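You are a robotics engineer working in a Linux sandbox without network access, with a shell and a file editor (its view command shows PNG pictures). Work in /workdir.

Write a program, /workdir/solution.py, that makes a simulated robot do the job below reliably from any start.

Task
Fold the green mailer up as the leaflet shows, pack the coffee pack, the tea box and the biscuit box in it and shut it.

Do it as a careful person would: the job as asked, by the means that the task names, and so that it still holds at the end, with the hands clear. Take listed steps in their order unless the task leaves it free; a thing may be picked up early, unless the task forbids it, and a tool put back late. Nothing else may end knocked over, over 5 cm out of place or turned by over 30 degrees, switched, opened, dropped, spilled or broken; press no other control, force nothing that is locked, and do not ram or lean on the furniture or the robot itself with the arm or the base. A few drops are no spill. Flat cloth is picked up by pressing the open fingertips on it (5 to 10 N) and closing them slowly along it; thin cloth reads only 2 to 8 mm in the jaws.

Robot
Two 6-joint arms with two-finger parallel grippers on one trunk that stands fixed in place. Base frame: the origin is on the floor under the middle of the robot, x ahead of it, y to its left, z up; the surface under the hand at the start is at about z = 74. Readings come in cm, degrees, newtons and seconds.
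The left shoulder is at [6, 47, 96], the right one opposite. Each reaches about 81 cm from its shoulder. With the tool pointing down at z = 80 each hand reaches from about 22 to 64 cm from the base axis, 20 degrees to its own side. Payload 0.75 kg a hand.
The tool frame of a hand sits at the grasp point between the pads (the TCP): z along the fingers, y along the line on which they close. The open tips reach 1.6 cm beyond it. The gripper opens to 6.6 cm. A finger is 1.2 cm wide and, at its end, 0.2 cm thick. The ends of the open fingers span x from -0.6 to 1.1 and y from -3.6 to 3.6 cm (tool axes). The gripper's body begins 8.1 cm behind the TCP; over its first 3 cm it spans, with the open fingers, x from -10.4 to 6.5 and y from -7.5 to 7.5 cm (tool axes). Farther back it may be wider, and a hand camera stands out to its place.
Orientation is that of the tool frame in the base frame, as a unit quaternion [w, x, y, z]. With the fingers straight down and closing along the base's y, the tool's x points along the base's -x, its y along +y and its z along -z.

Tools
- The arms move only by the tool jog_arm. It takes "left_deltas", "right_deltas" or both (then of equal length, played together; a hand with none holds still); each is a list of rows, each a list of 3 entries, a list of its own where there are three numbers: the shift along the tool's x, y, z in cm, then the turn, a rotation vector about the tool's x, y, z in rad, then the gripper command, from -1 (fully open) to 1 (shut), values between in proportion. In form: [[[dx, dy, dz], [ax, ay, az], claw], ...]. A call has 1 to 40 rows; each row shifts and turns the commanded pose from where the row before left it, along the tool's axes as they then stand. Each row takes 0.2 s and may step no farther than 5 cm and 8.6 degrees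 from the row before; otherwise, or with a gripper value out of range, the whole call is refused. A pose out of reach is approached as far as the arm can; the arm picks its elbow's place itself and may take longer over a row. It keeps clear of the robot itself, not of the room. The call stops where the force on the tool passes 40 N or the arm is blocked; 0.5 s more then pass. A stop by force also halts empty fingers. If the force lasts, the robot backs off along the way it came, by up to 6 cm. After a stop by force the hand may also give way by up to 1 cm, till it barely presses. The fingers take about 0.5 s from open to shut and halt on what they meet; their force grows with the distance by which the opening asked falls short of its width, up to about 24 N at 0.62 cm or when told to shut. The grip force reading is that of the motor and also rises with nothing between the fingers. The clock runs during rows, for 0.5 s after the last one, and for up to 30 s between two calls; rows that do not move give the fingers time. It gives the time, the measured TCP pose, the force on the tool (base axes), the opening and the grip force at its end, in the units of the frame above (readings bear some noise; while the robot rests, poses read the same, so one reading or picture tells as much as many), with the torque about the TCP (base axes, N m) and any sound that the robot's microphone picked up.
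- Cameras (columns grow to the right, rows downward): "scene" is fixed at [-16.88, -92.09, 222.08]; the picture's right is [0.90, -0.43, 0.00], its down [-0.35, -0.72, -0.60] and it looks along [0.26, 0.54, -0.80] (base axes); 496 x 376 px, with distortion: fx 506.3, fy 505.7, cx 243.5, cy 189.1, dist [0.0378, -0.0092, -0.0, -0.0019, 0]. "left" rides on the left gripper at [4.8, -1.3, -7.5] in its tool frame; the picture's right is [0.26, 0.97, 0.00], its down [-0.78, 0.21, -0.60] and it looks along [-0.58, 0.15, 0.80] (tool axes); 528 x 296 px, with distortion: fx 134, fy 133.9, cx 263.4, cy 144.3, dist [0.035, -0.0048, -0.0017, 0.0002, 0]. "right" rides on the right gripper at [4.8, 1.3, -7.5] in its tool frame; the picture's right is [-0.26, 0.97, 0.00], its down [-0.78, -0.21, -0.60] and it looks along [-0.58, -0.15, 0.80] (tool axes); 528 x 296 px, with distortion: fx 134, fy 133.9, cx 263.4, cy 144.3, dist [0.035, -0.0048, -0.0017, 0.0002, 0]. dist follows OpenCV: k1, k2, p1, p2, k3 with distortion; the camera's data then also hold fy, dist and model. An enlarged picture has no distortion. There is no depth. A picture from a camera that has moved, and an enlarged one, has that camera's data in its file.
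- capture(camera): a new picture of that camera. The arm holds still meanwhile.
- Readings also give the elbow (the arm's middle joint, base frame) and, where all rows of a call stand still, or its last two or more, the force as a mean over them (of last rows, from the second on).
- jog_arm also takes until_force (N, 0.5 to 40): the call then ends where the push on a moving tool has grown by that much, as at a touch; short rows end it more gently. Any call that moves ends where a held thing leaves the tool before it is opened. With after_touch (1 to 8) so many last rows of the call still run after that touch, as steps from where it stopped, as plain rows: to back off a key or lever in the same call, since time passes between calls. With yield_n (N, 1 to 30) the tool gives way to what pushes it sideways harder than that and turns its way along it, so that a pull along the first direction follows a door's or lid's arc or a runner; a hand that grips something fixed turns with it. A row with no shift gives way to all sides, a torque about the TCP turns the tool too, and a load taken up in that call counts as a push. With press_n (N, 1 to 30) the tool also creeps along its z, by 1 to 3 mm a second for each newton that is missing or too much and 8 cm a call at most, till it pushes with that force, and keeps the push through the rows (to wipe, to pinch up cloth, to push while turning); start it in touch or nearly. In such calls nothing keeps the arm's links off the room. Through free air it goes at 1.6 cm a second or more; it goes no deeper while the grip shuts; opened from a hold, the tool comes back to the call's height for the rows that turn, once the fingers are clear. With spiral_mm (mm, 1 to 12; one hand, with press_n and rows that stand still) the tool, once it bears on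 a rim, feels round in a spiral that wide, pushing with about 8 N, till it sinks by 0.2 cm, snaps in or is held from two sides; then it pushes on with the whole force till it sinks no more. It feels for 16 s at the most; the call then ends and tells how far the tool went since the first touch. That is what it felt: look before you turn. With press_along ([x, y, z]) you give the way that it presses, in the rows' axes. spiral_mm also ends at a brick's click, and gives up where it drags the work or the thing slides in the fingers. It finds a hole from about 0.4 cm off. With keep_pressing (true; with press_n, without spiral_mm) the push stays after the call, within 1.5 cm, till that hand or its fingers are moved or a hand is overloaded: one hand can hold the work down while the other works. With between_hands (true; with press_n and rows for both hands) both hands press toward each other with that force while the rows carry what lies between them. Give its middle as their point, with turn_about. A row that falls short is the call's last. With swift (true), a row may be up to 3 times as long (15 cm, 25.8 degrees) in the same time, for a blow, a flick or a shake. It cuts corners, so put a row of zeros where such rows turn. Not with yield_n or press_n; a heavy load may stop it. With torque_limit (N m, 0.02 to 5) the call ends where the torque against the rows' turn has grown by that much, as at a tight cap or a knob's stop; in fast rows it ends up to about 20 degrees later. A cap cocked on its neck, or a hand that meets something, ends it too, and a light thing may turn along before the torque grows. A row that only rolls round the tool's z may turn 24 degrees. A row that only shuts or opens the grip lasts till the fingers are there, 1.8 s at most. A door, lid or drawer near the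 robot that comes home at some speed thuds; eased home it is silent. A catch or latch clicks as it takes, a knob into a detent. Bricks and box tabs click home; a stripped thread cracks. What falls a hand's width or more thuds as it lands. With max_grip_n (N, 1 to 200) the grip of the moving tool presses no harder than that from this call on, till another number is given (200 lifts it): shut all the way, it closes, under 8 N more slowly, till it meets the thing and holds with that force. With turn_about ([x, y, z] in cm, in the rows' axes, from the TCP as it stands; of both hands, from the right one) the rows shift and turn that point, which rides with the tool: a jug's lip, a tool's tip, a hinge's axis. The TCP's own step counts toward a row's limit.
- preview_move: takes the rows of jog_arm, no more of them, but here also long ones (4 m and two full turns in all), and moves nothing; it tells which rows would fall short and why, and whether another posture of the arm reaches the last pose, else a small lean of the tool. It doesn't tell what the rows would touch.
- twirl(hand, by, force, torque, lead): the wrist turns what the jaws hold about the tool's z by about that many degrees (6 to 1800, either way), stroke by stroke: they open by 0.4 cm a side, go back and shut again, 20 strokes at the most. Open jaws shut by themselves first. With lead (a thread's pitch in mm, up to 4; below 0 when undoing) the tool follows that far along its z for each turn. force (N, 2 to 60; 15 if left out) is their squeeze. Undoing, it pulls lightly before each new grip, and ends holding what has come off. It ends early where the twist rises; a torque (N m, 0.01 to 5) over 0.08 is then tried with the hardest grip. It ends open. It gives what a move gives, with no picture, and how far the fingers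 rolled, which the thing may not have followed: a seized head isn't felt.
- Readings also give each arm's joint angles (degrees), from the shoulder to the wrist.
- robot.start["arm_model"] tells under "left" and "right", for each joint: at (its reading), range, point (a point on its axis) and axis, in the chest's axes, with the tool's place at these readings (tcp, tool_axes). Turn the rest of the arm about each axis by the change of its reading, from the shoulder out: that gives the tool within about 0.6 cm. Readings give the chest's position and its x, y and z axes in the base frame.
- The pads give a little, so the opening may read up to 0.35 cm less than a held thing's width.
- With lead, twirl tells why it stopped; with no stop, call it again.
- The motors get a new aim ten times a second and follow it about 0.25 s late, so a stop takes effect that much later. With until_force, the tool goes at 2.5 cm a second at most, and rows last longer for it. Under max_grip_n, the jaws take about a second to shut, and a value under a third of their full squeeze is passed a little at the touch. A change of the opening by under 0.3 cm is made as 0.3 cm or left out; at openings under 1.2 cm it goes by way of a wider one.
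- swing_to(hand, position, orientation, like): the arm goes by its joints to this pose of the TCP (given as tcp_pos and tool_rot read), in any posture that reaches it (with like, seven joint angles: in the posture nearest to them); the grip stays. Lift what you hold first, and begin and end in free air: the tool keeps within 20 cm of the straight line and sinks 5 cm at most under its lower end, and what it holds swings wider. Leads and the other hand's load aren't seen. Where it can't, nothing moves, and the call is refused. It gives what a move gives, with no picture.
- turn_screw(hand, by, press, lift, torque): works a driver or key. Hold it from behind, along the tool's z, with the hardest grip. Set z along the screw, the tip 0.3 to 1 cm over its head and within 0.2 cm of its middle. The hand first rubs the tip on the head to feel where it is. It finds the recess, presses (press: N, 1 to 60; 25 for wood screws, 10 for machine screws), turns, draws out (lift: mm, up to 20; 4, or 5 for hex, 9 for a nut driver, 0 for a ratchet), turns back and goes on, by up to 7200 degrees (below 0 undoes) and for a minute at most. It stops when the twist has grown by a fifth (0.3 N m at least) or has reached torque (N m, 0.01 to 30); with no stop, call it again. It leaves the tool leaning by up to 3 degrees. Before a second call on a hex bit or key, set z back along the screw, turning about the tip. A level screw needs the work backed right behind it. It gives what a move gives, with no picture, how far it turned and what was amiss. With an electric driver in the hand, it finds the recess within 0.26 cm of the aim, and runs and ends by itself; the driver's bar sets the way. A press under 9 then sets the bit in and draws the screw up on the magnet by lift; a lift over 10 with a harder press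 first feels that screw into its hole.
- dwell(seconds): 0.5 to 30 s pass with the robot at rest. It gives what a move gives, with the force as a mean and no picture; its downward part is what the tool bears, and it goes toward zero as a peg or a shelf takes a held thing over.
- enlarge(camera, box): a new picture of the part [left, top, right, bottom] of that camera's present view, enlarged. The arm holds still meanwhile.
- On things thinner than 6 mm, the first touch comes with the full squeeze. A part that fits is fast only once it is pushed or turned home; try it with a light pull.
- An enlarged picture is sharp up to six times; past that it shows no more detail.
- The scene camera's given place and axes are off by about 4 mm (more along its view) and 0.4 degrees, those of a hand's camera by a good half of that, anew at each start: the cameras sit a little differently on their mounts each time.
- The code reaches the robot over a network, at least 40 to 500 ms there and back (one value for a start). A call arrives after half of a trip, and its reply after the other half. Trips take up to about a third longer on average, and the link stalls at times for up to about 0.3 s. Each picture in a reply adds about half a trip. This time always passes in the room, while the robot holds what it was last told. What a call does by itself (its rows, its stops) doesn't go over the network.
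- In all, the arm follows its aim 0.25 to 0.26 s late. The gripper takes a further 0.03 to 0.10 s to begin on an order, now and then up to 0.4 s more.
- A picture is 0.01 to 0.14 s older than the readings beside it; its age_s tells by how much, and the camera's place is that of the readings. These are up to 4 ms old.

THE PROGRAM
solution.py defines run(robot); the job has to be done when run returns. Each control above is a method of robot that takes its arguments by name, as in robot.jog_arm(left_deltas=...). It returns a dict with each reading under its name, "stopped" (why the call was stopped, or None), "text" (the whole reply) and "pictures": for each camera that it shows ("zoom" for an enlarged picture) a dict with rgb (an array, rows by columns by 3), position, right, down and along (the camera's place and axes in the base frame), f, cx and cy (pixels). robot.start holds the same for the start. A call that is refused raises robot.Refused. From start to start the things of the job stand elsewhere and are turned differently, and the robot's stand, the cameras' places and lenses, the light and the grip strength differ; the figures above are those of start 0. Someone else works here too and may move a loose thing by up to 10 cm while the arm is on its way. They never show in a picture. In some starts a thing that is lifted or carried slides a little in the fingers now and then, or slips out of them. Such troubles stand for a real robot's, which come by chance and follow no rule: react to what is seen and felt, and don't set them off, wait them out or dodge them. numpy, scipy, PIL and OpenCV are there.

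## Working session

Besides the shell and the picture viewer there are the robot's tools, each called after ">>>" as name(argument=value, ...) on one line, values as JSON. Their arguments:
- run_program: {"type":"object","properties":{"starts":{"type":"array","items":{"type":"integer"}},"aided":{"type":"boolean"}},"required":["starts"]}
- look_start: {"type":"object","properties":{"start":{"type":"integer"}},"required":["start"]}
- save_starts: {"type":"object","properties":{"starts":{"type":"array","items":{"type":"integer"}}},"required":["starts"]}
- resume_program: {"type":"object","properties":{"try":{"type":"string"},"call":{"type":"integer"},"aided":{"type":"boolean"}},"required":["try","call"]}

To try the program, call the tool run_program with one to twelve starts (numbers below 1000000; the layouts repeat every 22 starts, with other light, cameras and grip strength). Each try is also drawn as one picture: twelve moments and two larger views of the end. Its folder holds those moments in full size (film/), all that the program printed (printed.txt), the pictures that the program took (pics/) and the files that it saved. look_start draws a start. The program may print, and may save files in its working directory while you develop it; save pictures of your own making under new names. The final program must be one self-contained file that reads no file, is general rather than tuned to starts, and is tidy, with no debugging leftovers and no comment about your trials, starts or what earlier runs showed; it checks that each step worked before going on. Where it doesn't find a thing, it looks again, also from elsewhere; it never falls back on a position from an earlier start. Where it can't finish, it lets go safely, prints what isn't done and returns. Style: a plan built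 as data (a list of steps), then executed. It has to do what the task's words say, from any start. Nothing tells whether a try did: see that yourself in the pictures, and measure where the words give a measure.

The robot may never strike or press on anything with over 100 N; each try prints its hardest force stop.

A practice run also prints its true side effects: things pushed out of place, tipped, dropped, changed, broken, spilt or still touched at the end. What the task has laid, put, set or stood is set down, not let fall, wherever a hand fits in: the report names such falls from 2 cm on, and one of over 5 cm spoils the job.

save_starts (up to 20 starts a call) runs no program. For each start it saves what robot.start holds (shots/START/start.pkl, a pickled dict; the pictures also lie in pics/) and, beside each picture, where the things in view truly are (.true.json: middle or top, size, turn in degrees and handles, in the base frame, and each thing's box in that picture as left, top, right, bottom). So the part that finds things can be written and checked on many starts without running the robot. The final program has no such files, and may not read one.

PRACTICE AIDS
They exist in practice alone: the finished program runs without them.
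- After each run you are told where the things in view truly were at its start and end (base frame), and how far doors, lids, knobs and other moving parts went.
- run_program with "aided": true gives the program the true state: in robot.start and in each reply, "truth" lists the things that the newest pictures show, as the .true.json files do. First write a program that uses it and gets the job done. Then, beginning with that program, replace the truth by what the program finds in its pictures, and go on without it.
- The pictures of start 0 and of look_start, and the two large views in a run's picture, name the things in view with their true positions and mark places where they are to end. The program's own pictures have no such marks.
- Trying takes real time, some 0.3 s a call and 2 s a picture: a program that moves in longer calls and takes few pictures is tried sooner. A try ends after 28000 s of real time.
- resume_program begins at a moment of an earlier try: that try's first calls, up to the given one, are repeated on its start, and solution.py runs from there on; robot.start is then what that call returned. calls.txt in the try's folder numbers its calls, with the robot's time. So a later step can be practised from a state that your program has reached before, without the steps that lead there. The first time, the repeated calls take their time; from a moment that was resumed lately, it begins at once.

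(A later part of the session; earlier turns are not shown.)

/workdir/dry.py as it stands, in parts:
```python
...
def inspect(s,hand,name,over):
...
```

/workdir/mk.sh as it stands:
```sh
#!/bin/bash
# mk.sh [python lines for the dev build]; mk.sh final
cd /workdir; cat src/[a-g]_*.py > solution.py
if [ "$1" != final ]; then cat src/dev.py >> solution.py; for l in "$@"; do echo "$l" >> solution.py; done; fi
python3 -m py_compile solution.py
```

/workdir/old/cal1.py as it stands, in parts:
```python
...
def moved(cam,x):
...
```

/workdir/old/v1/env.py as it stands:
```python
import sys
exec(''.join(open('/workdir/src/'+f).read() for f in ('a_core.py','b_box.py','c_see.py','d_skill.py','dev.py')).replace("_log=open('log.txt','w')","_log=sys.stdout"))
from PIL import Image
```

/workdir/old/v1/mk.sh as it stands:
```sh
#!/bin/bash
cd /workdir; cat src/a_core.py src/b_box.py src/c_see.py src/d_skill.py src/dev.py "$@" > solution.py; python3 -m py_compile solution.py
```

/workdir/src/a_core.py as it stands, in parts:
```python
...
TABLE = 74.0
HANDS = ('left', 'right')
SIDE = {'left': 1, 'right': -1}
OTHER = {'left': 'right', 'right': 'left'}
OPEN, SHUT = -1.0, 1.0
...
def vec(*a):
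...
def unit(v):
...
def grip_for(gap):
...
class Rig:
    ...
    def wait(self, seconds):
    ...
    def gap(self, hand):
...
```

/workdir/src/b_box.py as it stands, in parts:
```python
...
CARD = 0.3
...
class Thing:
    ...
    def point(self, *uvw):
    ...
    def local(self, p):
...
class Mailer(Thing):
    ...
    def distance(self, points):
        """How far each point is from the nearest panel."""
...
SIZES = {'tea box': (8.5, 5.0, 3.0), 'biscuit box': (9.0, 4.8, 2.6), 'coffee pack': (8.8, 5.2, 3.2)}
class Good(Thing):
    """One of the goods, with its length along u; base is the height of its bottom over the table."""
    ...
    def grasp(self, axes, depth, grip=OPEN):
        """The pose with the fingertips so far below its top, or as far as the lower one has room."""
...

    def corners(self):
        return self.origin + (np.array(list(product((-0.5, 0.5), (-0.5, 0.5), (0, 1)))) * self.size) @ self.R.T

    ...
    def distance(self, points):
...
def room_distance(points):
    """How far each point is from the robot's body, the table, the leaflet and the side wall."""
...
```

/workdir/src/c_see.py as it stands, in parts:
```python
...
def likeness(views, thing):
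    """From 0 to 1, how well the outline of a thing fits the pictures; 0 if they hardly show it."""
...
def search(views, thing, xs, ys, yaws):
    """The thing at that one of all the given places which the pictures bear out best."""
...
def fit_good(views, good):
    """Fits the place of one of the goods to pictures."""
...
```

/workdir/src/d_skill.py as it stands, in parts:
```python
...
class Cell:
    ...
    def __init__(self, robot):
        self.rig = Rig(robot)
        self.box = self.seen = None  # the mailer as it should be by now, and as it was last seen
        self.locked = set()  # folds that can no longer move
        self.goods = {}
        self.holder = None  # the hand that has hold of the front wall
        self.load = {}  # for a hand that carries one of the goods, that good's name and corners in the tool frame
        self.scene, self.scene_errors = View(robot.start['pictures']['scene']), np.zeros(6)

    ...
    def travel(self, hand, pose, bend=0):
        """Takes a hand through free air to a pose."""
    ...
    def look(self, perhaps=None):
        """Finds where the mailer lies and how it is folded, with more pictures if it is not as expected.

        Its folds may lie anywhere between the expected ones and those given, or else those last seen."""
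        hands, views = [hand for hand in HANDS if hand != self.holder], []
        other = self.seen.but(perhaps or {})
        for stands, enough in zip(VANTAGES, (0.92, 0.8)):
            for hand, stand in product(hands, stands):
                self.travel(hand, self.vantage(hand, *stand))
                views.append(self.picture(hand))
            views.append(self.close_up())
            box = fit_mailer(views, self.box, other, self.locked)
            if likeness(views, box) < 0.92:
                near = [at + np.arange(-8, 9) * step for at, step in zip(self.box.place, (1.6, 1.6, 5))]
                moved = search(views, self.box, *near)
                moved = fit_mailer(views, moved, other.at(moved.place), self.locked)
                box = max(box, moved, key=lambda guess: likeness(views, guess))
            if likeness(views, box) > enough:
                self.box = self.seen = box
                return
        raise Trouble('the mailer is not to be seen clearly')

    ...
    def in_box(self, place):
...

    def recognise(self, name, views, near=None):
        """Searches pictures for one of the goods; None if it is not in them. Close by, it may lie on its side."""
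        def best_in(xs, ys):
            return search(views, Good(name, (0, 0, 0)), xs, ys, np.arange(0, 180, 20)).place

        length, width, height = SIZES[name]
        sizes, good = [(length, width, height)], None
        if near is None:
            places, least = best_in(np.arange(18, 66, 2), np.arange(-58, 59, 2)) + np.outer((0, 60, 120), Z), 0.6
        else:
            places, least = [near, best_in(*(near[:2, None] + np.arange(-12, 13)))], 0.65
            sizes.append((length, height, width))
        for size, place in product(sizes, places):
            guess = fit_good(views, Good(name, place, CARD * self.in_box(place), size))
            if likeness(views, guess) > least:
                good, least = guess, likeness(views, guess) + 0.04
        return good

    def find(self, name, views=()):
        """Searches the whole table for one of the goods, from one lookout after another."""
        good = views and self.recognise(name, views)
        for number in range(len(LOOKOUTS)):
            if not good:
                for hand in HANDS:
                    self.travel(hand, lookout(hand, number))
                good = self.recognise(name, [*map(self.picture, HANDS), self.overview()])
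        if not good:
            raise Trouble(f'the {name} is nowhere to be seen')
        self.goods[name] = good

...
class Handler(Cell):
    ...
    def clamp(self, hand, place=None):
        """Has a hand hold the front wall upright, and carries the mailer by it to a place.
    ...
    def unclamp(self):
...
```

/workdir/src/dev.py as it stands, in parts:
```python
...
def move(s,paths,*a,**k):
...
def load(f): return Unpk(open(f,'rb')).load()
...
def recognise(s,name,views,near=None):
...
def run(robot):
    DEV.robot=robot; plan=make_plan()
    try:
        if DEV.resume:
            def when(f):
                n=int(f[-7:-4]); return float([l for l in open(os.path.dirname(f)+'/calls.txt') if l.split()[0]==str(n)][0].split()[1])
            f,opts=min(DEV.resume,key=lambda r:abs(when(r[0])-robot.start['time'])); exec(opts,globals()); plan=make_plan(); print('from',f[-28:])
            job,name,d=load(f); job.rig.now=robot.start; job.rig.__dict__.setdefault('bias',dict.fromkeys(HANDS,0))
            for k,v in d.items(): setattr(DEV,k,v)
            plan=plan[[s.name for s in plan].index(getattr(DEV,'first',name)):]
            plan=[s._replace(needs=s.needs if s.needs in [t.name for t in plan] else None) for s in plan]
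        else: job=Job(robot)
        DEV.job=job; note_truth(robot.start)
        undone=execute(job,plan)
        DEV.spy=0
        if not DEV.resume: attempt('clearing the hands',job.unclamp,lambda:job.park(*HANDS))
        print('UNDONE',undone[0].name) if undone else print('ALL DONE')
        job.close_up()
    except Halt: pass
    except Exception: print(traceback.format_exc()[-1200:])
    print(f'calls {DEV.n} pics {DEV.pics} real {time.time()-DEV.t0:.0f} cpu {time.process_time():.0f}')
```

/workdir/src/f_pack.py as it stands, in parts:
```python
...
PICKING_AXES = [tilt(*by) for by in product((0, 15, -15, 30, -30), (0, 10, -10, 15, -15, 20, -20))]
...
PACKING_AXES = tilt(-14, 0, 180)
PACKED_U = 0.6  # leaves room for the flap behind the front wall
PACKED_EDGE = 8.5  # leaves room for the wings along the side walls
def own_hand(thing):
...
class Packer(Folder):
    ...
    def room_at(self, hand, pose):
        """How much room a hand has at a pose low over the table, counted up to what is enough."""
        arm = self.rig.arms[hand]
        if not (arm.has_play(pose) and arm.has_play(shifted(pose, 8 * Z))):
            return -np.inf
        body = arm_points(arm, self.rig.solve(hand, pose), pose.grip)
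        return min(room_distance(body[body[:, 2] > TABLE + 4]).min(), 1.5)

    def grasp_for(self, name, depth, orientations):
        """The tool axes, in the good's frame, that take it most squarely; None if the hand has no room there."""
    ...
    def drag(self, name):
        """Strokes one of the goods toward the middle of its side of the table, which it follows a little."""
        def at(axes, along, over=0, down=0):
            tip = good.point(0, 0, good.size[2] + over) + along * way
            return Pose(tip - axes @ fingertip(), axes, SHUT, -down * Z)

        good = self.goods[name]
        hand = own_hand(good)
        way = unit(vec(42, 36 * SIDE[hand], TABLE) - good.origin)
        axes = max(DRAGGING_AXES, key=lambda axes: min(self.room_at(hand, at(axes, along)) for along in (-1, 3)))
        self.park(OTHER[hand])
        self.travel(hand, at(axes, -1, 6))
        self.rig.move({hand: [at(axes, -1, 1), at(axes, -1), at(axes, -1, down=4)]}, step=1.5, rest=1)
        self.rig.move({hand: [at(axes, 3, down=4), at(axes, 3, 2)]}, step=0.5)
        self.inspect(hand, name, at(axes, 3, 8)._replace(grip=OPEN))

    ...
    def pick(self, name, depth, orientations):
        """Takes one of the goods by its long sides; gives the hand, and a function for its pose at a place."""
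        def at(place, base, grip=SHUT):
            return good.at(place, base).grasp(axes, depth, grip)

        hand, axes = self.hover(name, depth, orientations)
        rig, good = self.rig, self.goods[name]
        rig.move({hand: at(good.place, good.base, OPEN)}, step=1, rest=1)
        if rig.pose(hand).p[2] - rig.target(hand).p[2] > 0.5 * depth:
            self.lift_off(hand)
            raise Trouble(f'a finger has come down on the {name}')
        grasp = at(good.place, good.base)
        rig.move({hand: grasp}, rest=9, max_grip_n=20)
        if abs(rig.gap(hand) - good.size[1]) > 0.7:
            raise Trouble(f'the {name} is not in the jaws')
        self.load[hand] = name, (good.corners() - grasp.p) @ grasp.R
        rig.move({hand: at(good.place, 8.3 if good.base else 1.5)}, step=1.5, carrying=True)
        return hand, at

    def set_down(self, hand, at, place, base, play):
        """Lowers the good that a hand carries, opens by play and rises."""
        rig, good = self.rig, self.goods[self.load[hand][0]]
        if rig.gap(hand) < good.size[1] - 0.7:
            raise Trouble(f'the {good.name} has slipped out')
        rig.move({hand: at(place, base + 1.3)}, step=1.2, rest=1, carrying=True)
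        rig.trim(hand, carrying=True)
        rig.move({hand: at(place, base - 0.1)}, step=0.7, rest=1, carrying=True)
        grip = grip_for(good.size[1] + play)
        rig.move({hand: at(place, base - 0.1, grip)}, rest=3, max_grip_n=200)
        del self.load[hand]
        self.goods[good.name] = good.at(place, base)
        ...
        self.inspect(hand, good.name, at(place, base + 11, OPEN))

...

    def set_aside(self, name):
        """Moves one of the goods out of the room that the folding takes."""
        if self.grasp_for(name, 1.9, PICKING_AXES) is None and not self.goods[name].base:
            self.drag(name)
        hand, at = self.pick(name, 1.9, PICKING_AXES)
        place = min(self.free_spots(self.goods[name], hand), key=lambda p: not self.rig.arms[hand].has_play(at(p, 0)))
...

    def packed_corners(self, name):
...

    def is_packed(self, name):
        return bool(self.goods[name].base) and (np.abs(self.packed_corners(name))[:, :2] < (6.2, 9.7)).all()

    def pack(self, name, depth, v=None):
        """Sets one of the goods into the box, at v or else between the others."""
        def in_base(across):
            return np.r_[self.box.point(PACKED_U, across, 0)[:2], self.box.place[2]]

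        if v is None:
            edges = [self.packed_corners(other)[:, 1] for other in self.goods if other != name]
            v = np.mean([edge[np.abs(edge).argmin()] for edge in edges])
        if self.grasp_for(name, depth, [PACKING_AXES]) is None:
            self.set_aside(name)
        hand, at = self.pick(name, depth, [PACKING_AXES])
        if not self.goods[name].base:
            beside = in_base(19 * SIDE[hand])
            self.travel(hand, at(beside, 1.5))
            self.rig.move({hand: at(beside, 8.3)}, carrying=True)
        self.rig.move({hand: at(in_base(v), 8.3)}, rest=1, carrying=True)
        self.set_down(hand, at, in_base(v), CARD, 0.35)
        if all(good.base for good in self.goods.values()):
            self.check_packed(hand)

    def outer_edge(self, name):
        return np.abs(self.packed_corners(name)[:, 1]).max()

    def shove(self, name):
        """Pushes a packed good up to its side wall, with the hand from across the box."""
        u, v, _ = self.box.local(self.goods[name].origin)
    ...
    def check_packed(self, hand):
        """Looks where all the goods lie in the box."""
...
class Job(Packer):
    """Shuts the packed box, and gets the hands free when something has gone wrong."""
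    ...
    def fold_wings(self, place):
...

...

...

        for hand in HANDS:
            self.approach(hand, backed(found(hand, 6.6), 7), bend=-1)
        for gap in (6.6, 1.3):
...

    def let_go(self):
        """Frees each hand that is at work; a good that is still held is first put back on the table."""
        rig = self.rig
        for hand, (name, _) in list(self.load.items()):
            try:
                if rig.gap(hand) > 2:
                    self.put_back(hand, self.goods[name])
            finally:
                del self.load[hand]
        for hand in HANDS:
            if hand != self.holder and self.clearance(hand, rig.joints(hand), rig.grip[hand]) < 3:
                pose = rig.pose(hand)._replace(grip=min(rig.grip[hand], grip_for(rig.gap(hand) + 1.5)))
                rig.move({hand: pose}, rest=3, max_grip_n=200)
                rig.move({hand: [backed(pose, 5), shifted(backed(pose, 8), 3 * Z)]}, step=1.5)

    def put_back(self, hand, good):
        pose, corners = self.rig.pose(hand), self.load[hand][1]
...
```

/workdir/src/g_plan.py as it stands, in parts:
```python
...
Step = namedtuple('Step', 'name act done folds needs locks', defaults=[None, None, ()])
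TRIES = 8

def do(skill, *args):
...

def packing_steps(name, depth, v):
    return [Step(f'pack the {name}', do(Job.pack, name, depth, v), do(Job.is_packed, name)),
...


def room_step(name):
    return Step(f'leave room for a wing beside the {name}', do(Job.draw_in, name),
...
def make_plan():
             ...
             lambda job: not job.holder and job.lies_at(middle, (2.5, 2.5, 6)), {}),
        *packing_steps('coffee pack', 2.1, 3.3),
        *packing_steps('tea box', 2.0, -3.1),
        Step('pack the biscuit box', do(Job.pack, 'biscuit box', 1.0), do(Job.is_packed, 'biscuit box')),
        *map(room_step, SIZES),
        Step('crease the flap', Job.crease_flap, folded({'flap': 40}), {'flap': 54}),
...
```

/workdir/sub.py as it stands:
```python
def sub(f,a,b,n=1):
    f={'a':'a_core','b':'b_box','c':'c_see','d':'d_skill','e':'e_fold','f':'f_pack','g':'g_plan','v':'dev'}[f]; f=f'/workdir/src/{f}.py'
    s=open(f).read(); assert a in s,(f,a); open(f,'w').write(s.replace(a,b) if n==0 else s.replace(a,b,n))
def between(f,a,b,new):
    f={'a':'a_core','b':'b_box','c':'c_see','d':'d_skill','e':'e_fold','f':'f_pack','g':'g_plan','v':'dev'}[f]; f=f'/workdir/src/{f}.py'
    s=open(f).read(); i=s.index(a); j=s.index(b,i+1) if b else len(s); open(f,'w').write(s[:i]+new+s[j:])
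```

```bash
cd /workdir && python3 - <<'E'
from sub import *
sub('b','''    def corners(self):
        return self.origin + (np''','''    def taken_along(self, before, after):
        """The good after the box in which it lies has been moved."""
        x, y, _ = after.point(*before.local(self.origin))
        return self.at((x, y, self.place[2] + after.place[2] - before.place[2]))

    def corners(self):
        return self.origin + (np''')
sub('d','''        self.goods = {}
''','''        self.goods = {}
        self.packed = set()  # goods that a hand has lowered into the box
''')
sub('d','''                self.box = self.seen = box
''','''                self.goods.update({g.name: g.taken_along(self.seen, box) for g in self.goods.values() if g.base})
                self.box = self.seen = box
''')
between('d','    def recognise(self','    def find(self','''    def recognise(self, name, views, near=None):
        """Searches pictures for one of the goods; None if it is not in them.

        Close by, it may be seen to lie on its side or, if it has fallen into the box, on top of another."""
        def best_in(xs, ys):
            return search(views, Good(name, (0, 0, 0)), xs, ys, np.arange(0, 180, 20)).place

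        length, width, height = SIZES[name]
        postures, good = [((length, width, height), 0)], None
        if near is None:
            places, least = best_in(np.arange(18, 66, 2), np.arange(-58, 59, 2)) + np.outer((0, 60, 120), Z), 0.6
        else:
            places, least = [near, best_in(*(near[:2, None] + np.arange(-12, 13)))], 0.65
            postures.append(((length, height, width), 0))
            if self.packed and name not in self.packed and self.in_box(places[1]):
                postures.append(((length, width, height), 3))
        for (size, raised), place in product(postures, places):
            guess = fit_good(views, Good(name, place, (CARD + raised) * self.in_box(place), size))
            if likeness(views, guess) > least:
                good, least = guess, likeness(views, guess) + 0.04
        return good

''')
sub('f','''        return min(room_distance(body[body[:, 2] > TABLE + 4]).min(), 1.5)
''','''        height = body[:, 2] - TABLE
        return min(room_distance(body[height > 4]).min(), self.box.distance(body[height > 2.5]).min() + 0.3, 1.5)
''')
sub('f','''        """Strokes one of the goods toward the middle of its side of the table, which it follows a little."""''',
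'''        """Strokes one of the goods toward the middle of the box or of its side of the table; it follows a little."""''')
sub('f','''        way = unit(vec(42, 36 * SIDE[hand], TABLE) - good.origin)
''','''        way = unit(np.r_[(self.box.place[:2] if good.base else (42, 36 * SIDE[hand])) - good.place[:2], 0])
''')
sub('f','''        rig.move({hand: at(good.place, good.base, OPEN)}, step=1, rest=1)
''','''        astride = at(good.place, good.base, grip_for(good.size[1] + 1) if good.base else OPEN)
        rig.move({hand: astride}, step=1, rest=1)
''')
sub('f','''        self.load[hand] = name, (good.corners() - grasp.p) @ grasp.R
''','''        self.load[hand] = name, (good.corners() - grasp.p) @ grasp.R
        self.packed.discard(name)
''')
sub('f','''        rig.move({hand: at(place, base + 1.3)}''','''        if base:
            self.packed.add(good.name)
        rig.move({hand: at(place, base + 1.3)}''')
sub('f','''    def set_aside(self, name):
        """Moves one of the goods out of the room that the folding takes."""
        if self.grasp_for(name, 1.9, PICKING_AXES) is None and not self.goods[name].base:
            self.drag(name)
''','''    def make_room(self, name):
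        """Carries the tray away from a good that lies against it; a good that is cornered elsewhere is dragged."""
        good = self.goods[name]
        if self.locked and not good.base and self.box.distance(good.corners()).min() < 5:
            hand = OTHER[own_hand(good)]
            self.clamp(hand, self.box.place + 7 * SIDE[hand] * Y)
            self.unclamp()
        else:
            self.drag(name)

    def set_aside(self, name):
        """Moves one of the goods out of the room that the work on the mailer takes."""
        if self.grasp_for(name, 1.9, PICKING_AXES) is None:
            self.make_room(name)
''')
between('f','    def is_packed(self','    def outer_edge','''    def is_packed(self, name):
        inside = (np.abs(self.packed_corners(name)) < (6.2, 9.7, 5.9)).all()
        return inside and name in self.packed and self.goods[name].base == CARD

    def pack(self, name, depth, v=None):
        """Sets one of the goods into the box, at v or else between the others.

        It is carried low up to the box. If it lies awkwardly, it is only set aside for a next try."""
        def in_base(across):
            return np.r_[self.box.point(PACKED_U, across, 0)[:2], self.box.place[2]]

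        if self.grasp_for(name, depth, [PACKING_AXES]) is None:
            return self.set_aside(name)
        if v is None:
            edges = [self.packed_corners(other)[:, 1] for other in self.goods if other != name]
            v = np.mean([edge[np.abs(edge).argmin()] for edge in edges])
        hand, at = self.pick(name, depth, [PACKING_AXES])
        way = [at(in_base(v), height) for height in (8.3, 8.3, 6.4, 4.5)]
        if not self.goods[name].base:
            beside = in_base(19 * SIDE[hand])
            self.travel(hand, at(beside, 1.5))
            way.insert(0, at(beside, 8.3))
        self.rig.move({hand: way}, carrying=True)
        self.set_down(hand, at, in_base(v), CARD, 0.35)
        if len(self.packed) == len(self.goods):
            self.check_packed(hand)

''')
between('f','    def let_go(self','        for hand in HANDS:\n            if hand != self.holder and self.clearance','''    def let_go(self):
        """Frees each hand that is at work. A good that is still held is put back, one that has fallen is looked for."""
        rig = self.rig
        for hand, (name, _) in list(self.load.items()):
            try:
                rig.wait(1)
                if held := rig.gap(hand) > 2:
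                    self.put_back(hand, self.goods[name])
            finally:
                del self.load[hand]
            if not held:
                self.look_below(hand, self.goods[name])
''')
sub('f','''    def put_back(self, hand, good):''','''    def look_below(self, hand, good):
        pose = self.rig.pose(hand)
        over = pose._replace(p=vec(*pose.p[:2], TABLE + 14))
        self.goods[good.name] = good.at((*pose.p[:2], good.place[2]), CARD * self.in_box(pose.p))
        self.rig.move({hand: over}, max_grip_n=200)
        self.inspect(hand, good.name, over._replace(grip=OPEN))

    def put_back(self, hand, good):''')
between('g','def packing_steps','def room_step','''def packing_step(name, depth, v=None):
    return Step(f'pack the {name}', do(Job.pack, name, depth, v), do(Job.is_packed, name),
                needs='set the tray straight')


def shoving_step(name):
    return Step(f'push the {name} to its wall', do(Job.shove, name),
                lambda job: job.outer_edge(name) > PACKED_EDGE - 0.35)


''')
sub('g','''        *packing_steps('coffee pack', 2.1, 3.3),
        *packing_steps('tea box', 2.0, -3.1),
        Step('pack the biscuit box', do(Job.pack, 'biscuit box', 1.0), do(Job.is_packed, 'biscuit box')),
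''','''        packing_step('coffee pack', 2.1, 3.3),
        shoving_step('coffee pack'),
        packing_step('tea box', 2.0, -3.1),
        shoving_step('tea box'),
        packing_step('biscuit box', 1.0),
''')
sub('g','TRIES = 8','TRIES = 10')
sub('v',"job.rig.__dict__.setdefault('bias',dict.fromkeys(HANDS,0))","job.__dict__.setdefault('packed',{n for n,g in job.goods.items() if g.base})")
E
./mk.sh "DEV.stop='raise the front'" "DEV.watch=['raise the back']" "DEV.split=1" "TRIES=2" && python3 dry.py 5 2>&1 | tail -32 | cut -c1-200; awk 'length>120' src/[a-g]_*.py
```

```text
start 5
set the tea box aside            12 clamp 0.0 jump 6.0 q5 42.8 lim 26.0 room 3.1 other 59.7 body 13.1
set the biscuit box aside        12 clamp 0.0 jump 7.8 q5 22.5 lim 26.0 room 3.2 other 66.3 body 3.3
set the coffee pack aside        11 clamp 0.0 jump 6.5 q5 27.5 lim 26.0 room 3.3 other 61.2 body 8.2
lay the blank straight           9 clamp 0.0 jump 9.2 q5 33.6 lim 21.2 room 3.1 other 6.6 body 14.6
lift the right wing              16 clamp 0.0 jump 9.2 q5 49.0 lim 9.0 room 3.0 other 4.2 body 17.0
bend the front wall              14 clamp 0.0 jump 9.2 q5 38.2 lim 15.9 room 2.0 other 12.3 body 1.2
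raise the back wall              25 clamp 0.0 jump 11.7 q5 20.4 lim 9.6 room 2.1 other 10.3 body 1.7
push the blank outward           9 clamp 0.0 jump 10.0 q5 35.1 lim 28.5 room 2.5 other 27.4 body 2.2
raise the front wall             13 clamp 0.0 jump 10.0 q5 41.5 lim 9.8 room 3.0 other 3.0 body 4.2
fold the right back ear in       14 clamp 0.0 jump 9.1 q5 19.6 lim 9.8 room 1.9 other 11.8 body 8.7
fold the right front ear in      6 clamp 0.0 jump 7.8 q5 35.8 lim 30.1 room 3.3 other 5.5 body 11.5
fold the left back ear in        17 clamp 0.0 jump 7.8 q5 17.0 lim 7.3 room 1.9 other 11.8 body 8.2
fold the left front ear in       6 clamp 0.0 jump 8.0 q5 38.1 lim 25.5 room 3.3 other 5.5 body 11.7
curl the left side               11 clamp 0.0 jump 10.8 q5 21.1 lim 28.5 room 3.0 other 4.3 body 8.7
roll and lock the left side      19 clamp 1.0 jump 11.0 q5 18.5 lim 15.3 room 3.0 other 4.3 body 13.3
lean the lid back                6 clamp 0.0 jump 7.4 q5 16.9 lim 19.5 room 10.0 other 8.2 body 17.5
curl the right side              22 clamp 0.0 jump 10.4 q5 21.1 lim 26.0 room 3.0 other 4.3 body 8.7
roll and lock the right side     16 clamp 0.0 jump 11.6 q5 17.1 lim 27.2 room 3.0 other 4.3 body 13.3
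set the tray straight            13 clamp 0.0 jump 9.3 q5 23.4 lim 26.0 room 3.7 other 23.1 body 8.3
pack the coffee pack             13 clamp 0.0 jump 7.5 q5 36.4 lim 21.1 room 3.1 other 37.3 body 8.2
push the coffee pack to its wall 6 clamp 0.0 jump 7.1 q5 50.6 lim 10.6 room 3.1 other 33.8 body 12.8
pack the tea box                 13 clamp 0.0 jump 12.1 q5 36.3 lim 9.4 room 3.2 other 31.1 body 8.2
push the tea box to its wall     6 clamp 0.0 jump 6.5 q5 47.4 lim 14.2 room 3.1 other 29.1 body 13.5
pack the biscuit box             14 clamp 0.0 jump 10.6 q5 39.1 lim 12.7 room 3.1 other 32.0 body 8.3
crease the flap                  24 clamp 0.0 jump 9.3 q5 28.5 lim 13.9 room 3.3 other 15.2 body 8.2
fold the wings in                21 clamp 0.0 jump 12.7 q5 5.7 lim 11.9 room 3.4 other 2.4 body 3.7
draw the box near                9 clamp 0.0 jump 10.5 q5 35.5 lim 5.0 room 1.0 other 17.0 body 12.9
tuck the flap in                 11 clamp 0.0 jump 10.5 q5 37.4 lim 10.4 room 3.4 other 4.1 body 5.3
press the lid shut               9 clamp 0.0 jump 10.5 q5 47.7 lim 26.0 room 4.9 other 31.1 body 3.7
[] 379
```

```bash
cd /workdir && python3 - <<'E'
from sub import *
sub('f','''        inside = (np.abs(self.packed_corners(name)) < (6.2, 9.7, 5.9)).all()
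        return inside and name in self.packed and self.goods[name].base == CARD
''','''        inside = (np.abs(self.packed_corners(name)[:, :2]) < (6.2, 9.7)).all()
        return inside and name in self.packed and self.goods[name].base == CARD
''')
E
./mk.sh "DEV.stop='raise the front'" "DEV.watch=['raise the back']" "DEV.split=1" "TRIES=3"
```

```text
(no output)
```

>>> run_program(starts=[111,133,20,40,119], aided=true)

```text
start 111: the program ran to its end; ended at 531 s after 319 calls; force stops 0; side effects: none; picture: runs/097_start111/film.png
truly, at the start (base frame, cm): green mailer middle [34.7, -2.2, 74.1], turned -111.0 degrees; coffee pack middle [42.4, 42.9, 75.6], turned -16.0 degrees; green mailer inside top [35.1, -2.3, 74.3], turned -111.0 degrees; tea box middle [48.9, 25.9, 75.5], turned -111.0 degrees; biscuit box middle [29.5, -35.9, 75.3], turned 163.0 degrees; green mailer front wall middle [26.0, 1.2, 74.1], turned to 0.0 degrees (shut 90.0, open 0.0); green mailer right front ear middle [21.5, -10.7, 74.1], turned to -0.0 degrees (shut 90.0, open 0.0); green mailer right outer wall middle [29.8, -14.8, 74.1], turned to 0.0 degrees (shut 90.0, open 0.0); green mailer right wall top middle [28.5, -18.0, 74.1], turned to 0.0 degrees (shut 90.0, open 0.0); green mailer back wall middle [43.4, -5.5, 74.1], turned to -0.0 degrees (shut 90.0, open 0.0); green mailer right inner wall middle [27.3, -21.2, 74.1], turned to 0.0 degrees (shut 90.0, open 0.0); green mailer right back ear middle [38.6, -17.4, 74.1], turned to 0.0 degrees (shut 90.0, open 0.0); green mailer left inner wall middle [42.1, 16.9, 74.1], turned to 0.0 degrees (shut 90.0, open 0.0); green mailer left wall top middle [40.8, 13.7, 74.1], turned to 0.0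 degrees (shut 90.0, open 0.0); green mailer left front ear middle [30.7, 13.0, 74.1], turned to -0.0 degrees (shut 90.0, open 0.0); green mailer left outer wall middle [39.6, 10.4, 74.1], turned to 0.0 degrees (shut 90.0, open 0.0)
truly, at the end (base frame, cm): green mailer middle [43.2, -2.2, 74.1], turned -90.0 degrees; coffee pack middle [42.4, 42.9, 75.6], turned -16.0 degrees; green mailer inside top [43.6, -2.2, 74.3], turned -90.0 degrees; tea box middle [30.1, 39.1, 75.5], turned -90.0 degrees; biscuit box middle [29.8, -39.1, 75.3], turned 89.0 degrees; green mailer right inner wall middle [43.2, -22.6, 74.2], turned to -0.0 degrees (shut 90.0, open 0.0); green mailer left inner wall middle [43.2, 18.2, 74.2], turned to 0.4 degrees (shut 90.0, open 0.0); green mailer right lid wing middle [48.7, -13.6, 86.5], turned to 19.8 degrees (shut 90.0, open 0.0); green mailer left lid wing middle [49.5, 9.3, 86.5], turned to 0.2 degrees (shut 90.0, open 0.0); green mailer right wall top middle [43.2, -19.2, 74.2], turned to 0.4 degrees (shut 90.0, open 0.0); green mailer left wall top middle [43.2, 14.8, 74.2], turned to 0.2 degrees (shut 90.0, open 0.0); green mailer right outer wall middle [43.2, -15.7, 74.1], turned to -0.0 degrees (shut 90.0, open 0.0); green mailer left outer wall middle [43.2, 11.3, 74.1], turned to -0.0 degrees (shut 90.0, open 0.0); green mailer right back ear middle [51.1, -14.3, 77.2], turned to -40.5 degrees (shut 90.0, open 0.0); green mailer left back ear middle [51.2, 9.8, 77.2], turned to -41.1 degrees (shut 90.0, open 0.0); green mailer right front ear middle [34.1, -14.9, 74.9], turned to 0.0 degrees (shut 90.0, open 0.0)
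truly, parts that move: green mailer front wall turns from 90 (shut) to 0 (open) degrees: 0 at the start, 0 to 35.9 on the way, 13.7 at the end; green mailer right front ear turns from 90 (shut) to 0 (open) degrees: -0 at the start, -0 to -0 on the way, 0 at the end; green mailer right outer wall turns from 90 (shut) to 0 (open) degrees: 0 at the start, 0 to 0.6 on the way, -0 at the end; green mailer right wall top turns from 90 (shut) to 0 (open) degrees: 0 at the start, 0 to 0.4 on the way, 0.4 at the end; green mailer back wall turns from 90 (shut) to 0 (open) degrees: -0 at the start, -0.5 to 160.4 on the way, 98.4 at the end; green mailer right inner wall turns from 90 (shut) to 0 (open) degrees: 0 at the start, 0 to 0 on the way, -0 at the end; green mailer right back ear turns from 90 (shut) to 0 (open) degrees: 0 at the start, -71.6 to 0.1 on the way, -40.5 at the end; green mailer left inner wall turns from 90 (shut) to 0 (open) degrees: 0 at the start, 0 to 0.6 on the way, 0.4 at the end

start 133: the program ran to its end; ended at 604 s after 320 calls; force stops 0; side effects: none; picture: runs/097_start133/film.png
truly, at the start (base frame, cm): green mailer middle [34.7, -2.2, 74.1], turned -111.0 degrees; coffee pack middle [42.4, 42.9, 75.6], turned -16.0 degrees; green mailer inside top [35.1, -2.3, 74.3], turned -111.0 degrees; tea box middle [48.8, 25.9, 75.5], turned -111.0 degrees; biscuit box middle [29.6, -35.9, 75.3], turned 163.0 degrees; green mailer right back ear middle [38.6, -17.4, 74.1], turned to 0.0 degrees (shut 90.0, open 0.0); green mailer right outer wall middle [29.8, -14.7, 74.1], turned to 0.0 degrees (shut 90.0, open 0.0); green mailer back wall middle [43.4, -5.5, 74.1], turned to -0.0 degrees (shut 90.0, open 0.0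); green mailer right lid wing middle [47.8, -19.6, 74.1], turned to 0.0 degrees (shut 90.0, open 0.0); green mailer right wall top middle [28.5, -18.0, 74.1], turned to 0.0 degrees (shut 90.0, open 0.0); green mailer right inner wall middle [27.3, -21.2, 74.1], turned to 0.0 degrees (shut 90.0, open 0.0); green mailer lid middle [51.9, -8.8, 74.1], turned to -0.0 degrees (shut 90.0, open 0.0); green mailer left inner wall middle [42.1, 16.9, 74.1], turned to 0.0 degrees (shut 90.0, open 0.0); green mailer left wall top middle [40.8, 13.7, 74.1], turned to 0.0 degrees (shut 90.0, open 0.0); green mailer right front ear middle [21.5, -10.7, 74.1], turned to -0.0 degrees (shut 90.0, open 0.0); green mailer front wall middle [26.0, 1.2, 74.1], turned to 0.0 degrees (shut 90.0, open 0.0)
truly, at the end (base frame, cm): green mailer middle [43.2, -2.1, 74.1], turned -90.0 degrees; coffee pack middle [42.4, 42.9, 75.6], turned -16.0 degrees; green mailer inside top [43.6, -2.1, 74.3], turned -90.0 degrees; tea box middle [30.1, 39.2, 75.5], turned -90.0 degrees; biscuit box middle [29.8, -39.2, 75.3], turned 90.0 degrees; green mailer right inner wall middle [43.4, -22.5, 74.2], turned to -0.0 degrees (shut 90.0, open 0.0); green mailer left inner wall middle [43.0, 18.3, 74.2], turned to 0.4 degrees (shut 90.0, open 0.0); green mailer right lid wing middle [49.1, -13.5, 86.5], turned to 14.5 degrees (shut 90.0, open 0.0); green mailer left lid wing middle [49.4, 9.5, 86.5], turned to 0.2 degrees (shut 90.0, open 0.0); green mailer right wall top middle [43.4, -19.1, 74.2], turned to 0.3 degrees (shut 90.0, open 0.0); green mailer left wall top middle [43.1, 14.9, 74.1], turned to -0.0 degrees (shut 90.0, open 0.0); green mailer right outer wall middle [43.3, -15.6, 74.1],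 turned to -0.0 degrees (shut 90.0, open 0.0); green mailer left outer wall middle [43.1, 11.4, 74.2], turned to 0.0 degrees (shut 90.0, open 0.0); green mailer right back ear middle [51.2, -14.2, 77.1], turned to -38.8 degrees (shut 90.0, open 0.0); green mailer left back ear middle [51.0, 10.1, 77.1], turned to -39.1 degrees (shut 90.0, open 0.0); green mailer right front ear middle [34.2, -14.9, 74.9], turned to -0.0 degrees (shut 90.0, open 0.0)
truly, parts that move: green mailer right back ear turns from 90 (shut) to 0 (open) degrees: 0 at the start, -69 to 0 on the way, -38.8 at the end; green mailer right outer wall turns from 90 (shut) to 0 (open) degrees: 0 at the start, 0 to 0.6 on the way, -0 at the end; green mailer back wall turns from 90 (shut) to 0 (open) degrees: -0 at the start, -0.5 to 159.5 on the way, 97.6 at the end; green mailer right lid wing turns from 90 (shut) to 0 (open) degrees: 0 at the start, 0 to 27.4 on the way, 14.5 at the end; green mailer right wall top turns from 90 (shut) to 0 (open) degrees: 0 at the start, 0 to 0.3 on the way, 0.3 at the end; green mailer right inner wall turns from 90 (shut) to 0 (open) degrees: 0 at the start, 0 to 0 on the way, -0 at the end; green mailer lid turns from 90 (shut) to 0 (open) degrees: -0 at the start, -6.4 to 7.3 on the way, 0.1 at the end; green mailer left inner wall turns from 90 (shut) to 0 (open) degrees: 0 at the start, 0 to 0.6 on the way, 0.4 at the end

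start 20: the program ran to its end; ended at 548 s after 346 calls; force stops 0; side effects: none; picture: runs/097_start20/film.png
truly, at the start (base frame, cm): green mailer middle [32.2, 8.5, 74.1], turned -97.0 degrees; coffee pack middle [23.5, 33.7, 75.6], turned 172.0 degrees; green mailer inside top [32.6, 8.4, 74.3], turned -97.0 degrees; tea box middle [54.3, 29.7, 75.5], turned 48.0 degrees; biscuit box middle [37.4, -33.0, 75.3], turned -84.0 degrees; green mailer right wall top middle [30.3, -8.4, 74.1], turned to 0.0 degrees (shut 90.0, open 0.0); green mailer right outer wall middle [30.7, -4.9, 74.1], turned to 0.0 degrees (shut 90.0, open 0.0); green mailer right back ear middle [39.9, -5.3, 74.1], turned to 0.0 degrees (shut 90.0, open 0.0); green mailer right inner wall middle [29.9, -11.8, 74.1], turned to 0.0 degrees (shut 90.0, open 0.0); green mailer right front ear middle [21.6, -3.1, 74.1], turned to -0.0 degrees (shut 90.0, open 0.0); green mailer right lid wing middle [49.3, -5.2, 74.1], turned to 0.0 degrees (shut 90.0, open 0.0); green mailer back wall middle [41.5, 7.4, 74.1], turned to -0.0 degrees (shut 90.0, open 0.0); green mailer left inner wall middle [34.6, 28.7, 74.1], turned to 0.0 degrees (shut 90.0, open 0.0); green mailer front wall middle [23.0, 9.6, 74.1], turned to 0.0 degrees (shut 90.0, open 0.0); green mailer left wall top middle [34.2, 25.3, 74.1], turned to 0.0 degrees (shut 90.0, open 0.0); green mailer lid middle [50.6, 6.3, 74.1], turned to -0.0 degrees (shut 90.0, open 0.0)
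truly, at the end (base frame, cm): green mailer middle [43.6, -2.3, 74.2], turned -91.0 degrees; coffee pack middle [30.4, 38.9, 75.6], turned 89.0 degrees; green mailer inside top [44.0, -2.3, 74.3], turned -91.0 degrees; tea box middle [53.9, 38.2, 75.5], turned 89.0 degrees; biscuit box middle [38.4, -39.3, 75.3], turned -91.0 degrees; green mailer left inner wall middle [43.9, 18.2, 74.2], turned to 0.4 degrees (shut 90.0, open 0.0); green mailer right inner wall middle [43.4, -22.7, 74.2], turned to -0.0 degrees (shut 90.0, open 0.0); green mailer left lid wing middle [50.2, 9.2, 86.5], turned to 0.3 degrees (shut 90.0, open 0.0); green mailer right lid wing middle [49.5, -13.8, 86.6], turned to 12.8 degrees (shut 90.0, open 0.0); green mailer left wall top middle [43.8, 14.7, 74.2], turned to 0.2 degrees (shut 90.0, open 0.0); green mailer right wall top middle [43.4, -19.2, 74.2], turned to 0.3 degrees (shut 90.0, open 0.0); green mailer left outer wall middle [43.8, 11.2, 74.1], turned to -0.0 degrees (shut 90.0, open 0.0); green mailer right outer wall middle [43.5, -15.8, 74.1], turned to -0.0 degrees (shut 90.0, open 0.0); green mailer left back ear middle [51.8, 9.8, 77.1], turned to -40.0 degrees (shut 90.0, open 0.0); green mailer right back ear middle [51.5, -14.5, 77.1], turned to -39.4 degrees (shut 90.0, open 0.0); green mailer left front ear middle [34.7, 10.6, 74.9], turned to 0.1 degrees (shut 90.0, open 0.0)
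truly, parts that move: green mailer right wall top turns from 90 (shut) to 0 (open) degrees: 0 at the start, 0 to 0.3 on the way, 0.3 at the end; green mailer right outer wall turns from 90 (shut) to 0 (open) degrees: 0 at the start, 0 to 0.5 on the way, -0 at the end; green mailer right back ear turns from 90 (shut) to 0 (open) degrees: 0 at the start, -70 to 0 on the way, -39.4 at the end; green mailer right inner wall turns from 90 (shut) to 0 (open) degrees: 0 at the start, 0 to 0 on the way, -0 at the end; green mailer right front ear turns from 90 (shut) to 0 (open) degrees: -0 at the start, -0 to -0 on the way, 0 at the end; green mailer right lid wing turns from 90 (shut) to 0 (open) degrees: 0 at the start, 0 to 27.9 on the way, 12.8 at the end; green mailer back wall turns from 90 (shut) to 0 (open) degrees: -0 at the start, -0.4 to 159.9 on the way, 98 at the end; green mailer left inner wall turns from 90 (shut) to 0 (open) degrees: 0 at the start, 0 to 0.7 on the way, 0.4 at the end

start 40: the program ran to its end; ended at 591 s after 351 calls; force stops 0; side effects: none; picture: runs/097_start40/film.png
truly, at the start (base frame, cm): green mailer middle [33.8, -3.8, 74.1], turned -118.0 degrees; coffee pack middle [21.8, 31.3, 75.6], turned -8.0 degrees; green mailer inside top [34.1, -4.0, 74.3], turned -118.0 degrees; tea box middle [41.9, 29.5, 75.5], turned 116.0 degrees; biscuit box middle [41.2, -31.8, 75.3], turned 48.0 degrees; green mailer right outer wall middle [27.4, -15.7, 74.1], turned to 0.0 degrees (shut 90.0, open 0.0); green mailer back wall middle [42.0, -8.3, 74.1], turned to -0.0 degrees (shut 90.0, open 0.0); green mailer right back ear middle [35.8, -19.4, 74.1], turned to 0.0 degrees (shut 90.0, open 0.0); green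 mailer right wall top middle [25.7, -18.8, 74.1], turned to 0.0 degrees (shut 90.0, open 0.0); green mailer left inner wall middle [43.5, 14.1, 74.1], turned to 0.0 degrees (shut 90.0, open 0.0); green mailer left front ear middle [31.8, 11.7, 74.1], turned to -0.0 degrees (shut 90.0, open 0.0); green mailer front wall middle [25.6, 0.6, 74.1], turned to 0.0 degrees (shut 90.0, open 0.0); green mailer left wall top middle [41.9, 11.1, 74.1], turned to 0.0 degrees (shut 90.0, open 0.0); green mailer right front ear middle [19.7, -10.7, 74.1], turned to -0.0 degrees (shut 90.0, open 0.0); green mailer right inner wall middle [24.1, -21.8, 74.1], turned to 0.0 degrees (shut 90.0, open 0.0); green mailer left outer wall middle [40.2, 8.0, 74.1], turned to 0.0 degrees (shut 90.0, open 0.0)
truly, at the end (base frame, cm): green mailer middle [43.0, -2.4, 74.2], turned -91.0 degrees; coffee pack middle [29.8, 47.8, 75.6], turned -91.0 degrees; green mailer inside top [43.4, -2.4, 74.3], turned -91.0 degrees; tea box middle [42.3, 38.9, 75.5], turned 91.0 degrees; biscuit box middle [41.4, -39.4, 75.3], turned 90.0 degrees; green mailer right inner wall middle [42.7, -22.8, 74.2], turned to 0.0 degrees (shut 90.0, open 0.0); green mailer left inner wall middle [43.3, 18.1, 74.2], turned to 0.5 degrees (shut 90.0, open 0.0); green mailer right lid wing middle [48.5, -13.9, 86.5], turned to 17.7 degrees (shut 90.0, open 0.0); green mailer left lid wing middle [49.5, 9.1, 86.5], turned to 0.3 degrees (shut 90.0, open 0.0); green mailer right wall top middle [42.8, -19.3, 74.2], turned to 0.3 degrees (shut 90.0, open 0.0); green mailer left wall top middle [43.3, 14.6, 74.2], turned to 0.2 degrees (shut 90.0, open 0.0); green mailer right outer wall middle [42.8, -15.9, 74.2],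 turned to 0.0 degrees (shut 90.0, open 0.0); green mailer left outer wall middle [43.2, 11.1, 74.1], turned to -0.0 degrees (shut 90.0, open 0.0); green mailer right back ear middle [50.8, -14.6, 77.1], turned to -39.5 degrees (shut 90.0, open 0.0); green mailer left back ear middle [51.2, 9.6, 77.1], turned to -40.0 degrees (shut 90.0, open 0.0); green mailer right front ear middle [33.8, -15.0, 74.9], turned to 0.0 degrees (shut 90.0, open 0.0)
truly, parts that move: green mailer right outer wall turns from 90 (shut) to 0 (open) degrees: 0 at the start, 0 to 2.1 on the way, 0 at the end; green mailer back wall turns from 90 (shut) to 0 (open) degrees: -0 at the start, -0.5 to 159.9 on the way, 98.1 at the end; green mailer right back ear turns from 90 (shut) to 0 (open) degrees: 0 at the start, -70 to 0.1 on the way, -39.5 at the end; green mailer right wall top turns from 90 (shut) to 0 (open) degrees: 0 at the start, 0 to 0.3 on the way, 0.3 at the end; green mailer left inner wall turns from 90 (shut) to 0 (open) degrees: 0 at the start, 0 to 0.7 on the way, 0.5 at the end; green mailer left front ear turns from 90 (shut) to 0 (open) degrees: -0 at the start, -0 to 0.1 on the way, 0.1 at the end; green mailer front wall turns from 90 (shut) to 0 (open) degrees: 0 at the start, 0 to 36.6 on the way, 14 at the end; green mailer left wall top turns from 90 (shut) to 0 (open) degrees: 0 at the start, -0.7 to 0.2 on the way, 0.2 at the end

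start 119: the program ran to its end; ended at 594 s after 359 calls; force stops 1, the hardest at 40 N; side effects: none; picture: runs/097_start119/film.png
truly, at the start (base frame, cm): green mailer middle [32.1, 9.1, 74.1], turned -117.0 degrees; coffee pack middle [30.6, 45.2, 75.6], turned 71.0 degrees; green mailer inside top [32.4, 9.0, 74.3], turned -117.0 degrees; tea box middle [50.6, 34.3, 75.5], turned -74.0 degrees; biscuit box middle [43.5, -33.0, 75.3], turned 13.0 degrees; green mailer right outer wall middle [26.0, -2.9, 74.1], turned to 0.0 degrees (shut 90.0, open 0.0); green mailer right wall top middle [24.5, -6.0, 74.1], turned to 0.0 degrees (shut 90.0, open 0.0); green mailer right back ear middle [34.6, -6.4, 74.1], turned to 0.0 degrees (shut 90.0, open 0.0); green mailer left wall top middle [39.7, 24.3, 74.1], turned to 0.0 degrees (shut 90.0, open 0.0); green mailer left inner wall middle [41.3, 27.4, 74.1], turned to 0.0 degrees (shut 90.0, open 0.0); green mailer left outer wall middle [38.1, 21.2, 74.1], turned to 0.0 degrees (shut 90.0, open 0.0); green mailer right inner wall middle [22.9, -9.1, 74.1], turned to 0.0 degrees (shut 90.0, open 0.0); green mailer left front ear middle [29.6, 24.6, 74.1], turned to -0.0 degrees (shut 90.0, open 0.0); green mailer right front ear middle [18.2, 1.9, 74.1], turned to -0.0 degrees (shut 90.0, open 0.0); green mailer back wall middle [40.4, 5.0, 74.1], turned to -0.0 degrees (shut 90.0, open 0.0); green mailer left back ear middle [46.0, 16.4, 74.1], turned to 0.0 degrees (shut 90.0, open 0.0)
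truly, at the end (base frame, cm): green mailer middle [43.1, -2.1, 74.1], turned -90.0 degrees; coffee pack middle [30.6, 45.2, 75.6], turned 71.0 degrees; green mailer inside top [43.5, -2.1, 74.3], turned -90.0 degrees; tea box middle [49.5, 39.0, 75.5], turned -90.0 degrees; biscuit box middle [43.6, -39.2, 75.3], turned -90.0 degrees; green mailer left inner wall middle [43.2, 18.3, 74.2], turned to 0.3 degrees (shut 90.0, open 0.0); green mailer right inner wall middle [43.1, -22.5, 74.2], turned to 0.0 degrees (shut 90.0, open 0.0); green mailer right lid wing middle [48.9, -13.5, 86.6], turned to 19.8 degrees (shut 90.0, open 0.0); green mailer left lid wing middle [49.7, 9.4, 86.5], turned to 0.3 degrees (shut 90.0, open 0.0); green mailer right wall top middle [43.1, -19.1, 74.2], turned to 0.2 degrees (shut 90.0, open 0.0); green mailer left wall top middle [43.2, 14.9, 74.2], turned to 0.1 degrees (shut 90.0, open 0.0); green mailer right outer wall middle [43.1, -15.6, 74.1], turned to -0.0 degrees (shut 90.0, open 0.0); green mailer left outer wall middle [43.2, 11.4, 74.1], turned to -0.0 degrees (shut 90.0, open 0.0); green mailer right back ear middle [51.1, -14.3, 77.1], turned to -39.3 degrees (shut 90.0, open 0.0); green mailer left back ear middle [51.2, 10.0, 77.1], turned to -40.1 degrees (shut 90.0, open 0.0); green mailer left front ear middle [34.1, 10.7, 74.9], turned to 0.5 degrees (shut 90.0, open 0.0)
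truly, parts that move: green mailer right outer wall turns from 90 (shut) to 0 (open) degrees: 0 at the start, 0 to 2.1 on the way, -0 at the end; green mailer right wall top turns from 90 (shut) to 0 (open) degrees: 0 at the start, 0 to 0.2 on the way, 0.2 at the end; green mailer right back ear turns from 90 (shut) to 0 (open) degrees: 0 at the start, -69.6 to 0 on the way, -39.3 at the end; green mailer left wall top turns from 90 (shut) to 0 (open) degrees: 0 at the start, -0.6 to 0.1 on the way, 0.1 at the end; green mailer left inner wall turns from 90 (shut) to 0 (open) degrees: 0 at the start, 0 to 0.6 on the way, 0.3 at the end; green mailer left outer wall turns from 90 (shut) to 0 (open) degrees: 0 at the start, 0 to 4.3 on the way, -0 at the end; green mailer right inner wall turns from 90 (shut) to 0 (open) degrees: 0 at the start, 0 to 0 on the way, 0 at the end; green mailer left front ear turns from 90 (shut) to 0 (open) degrees: -0 at the start, -0 to 0.5 on the way, 0.5 at the end
```

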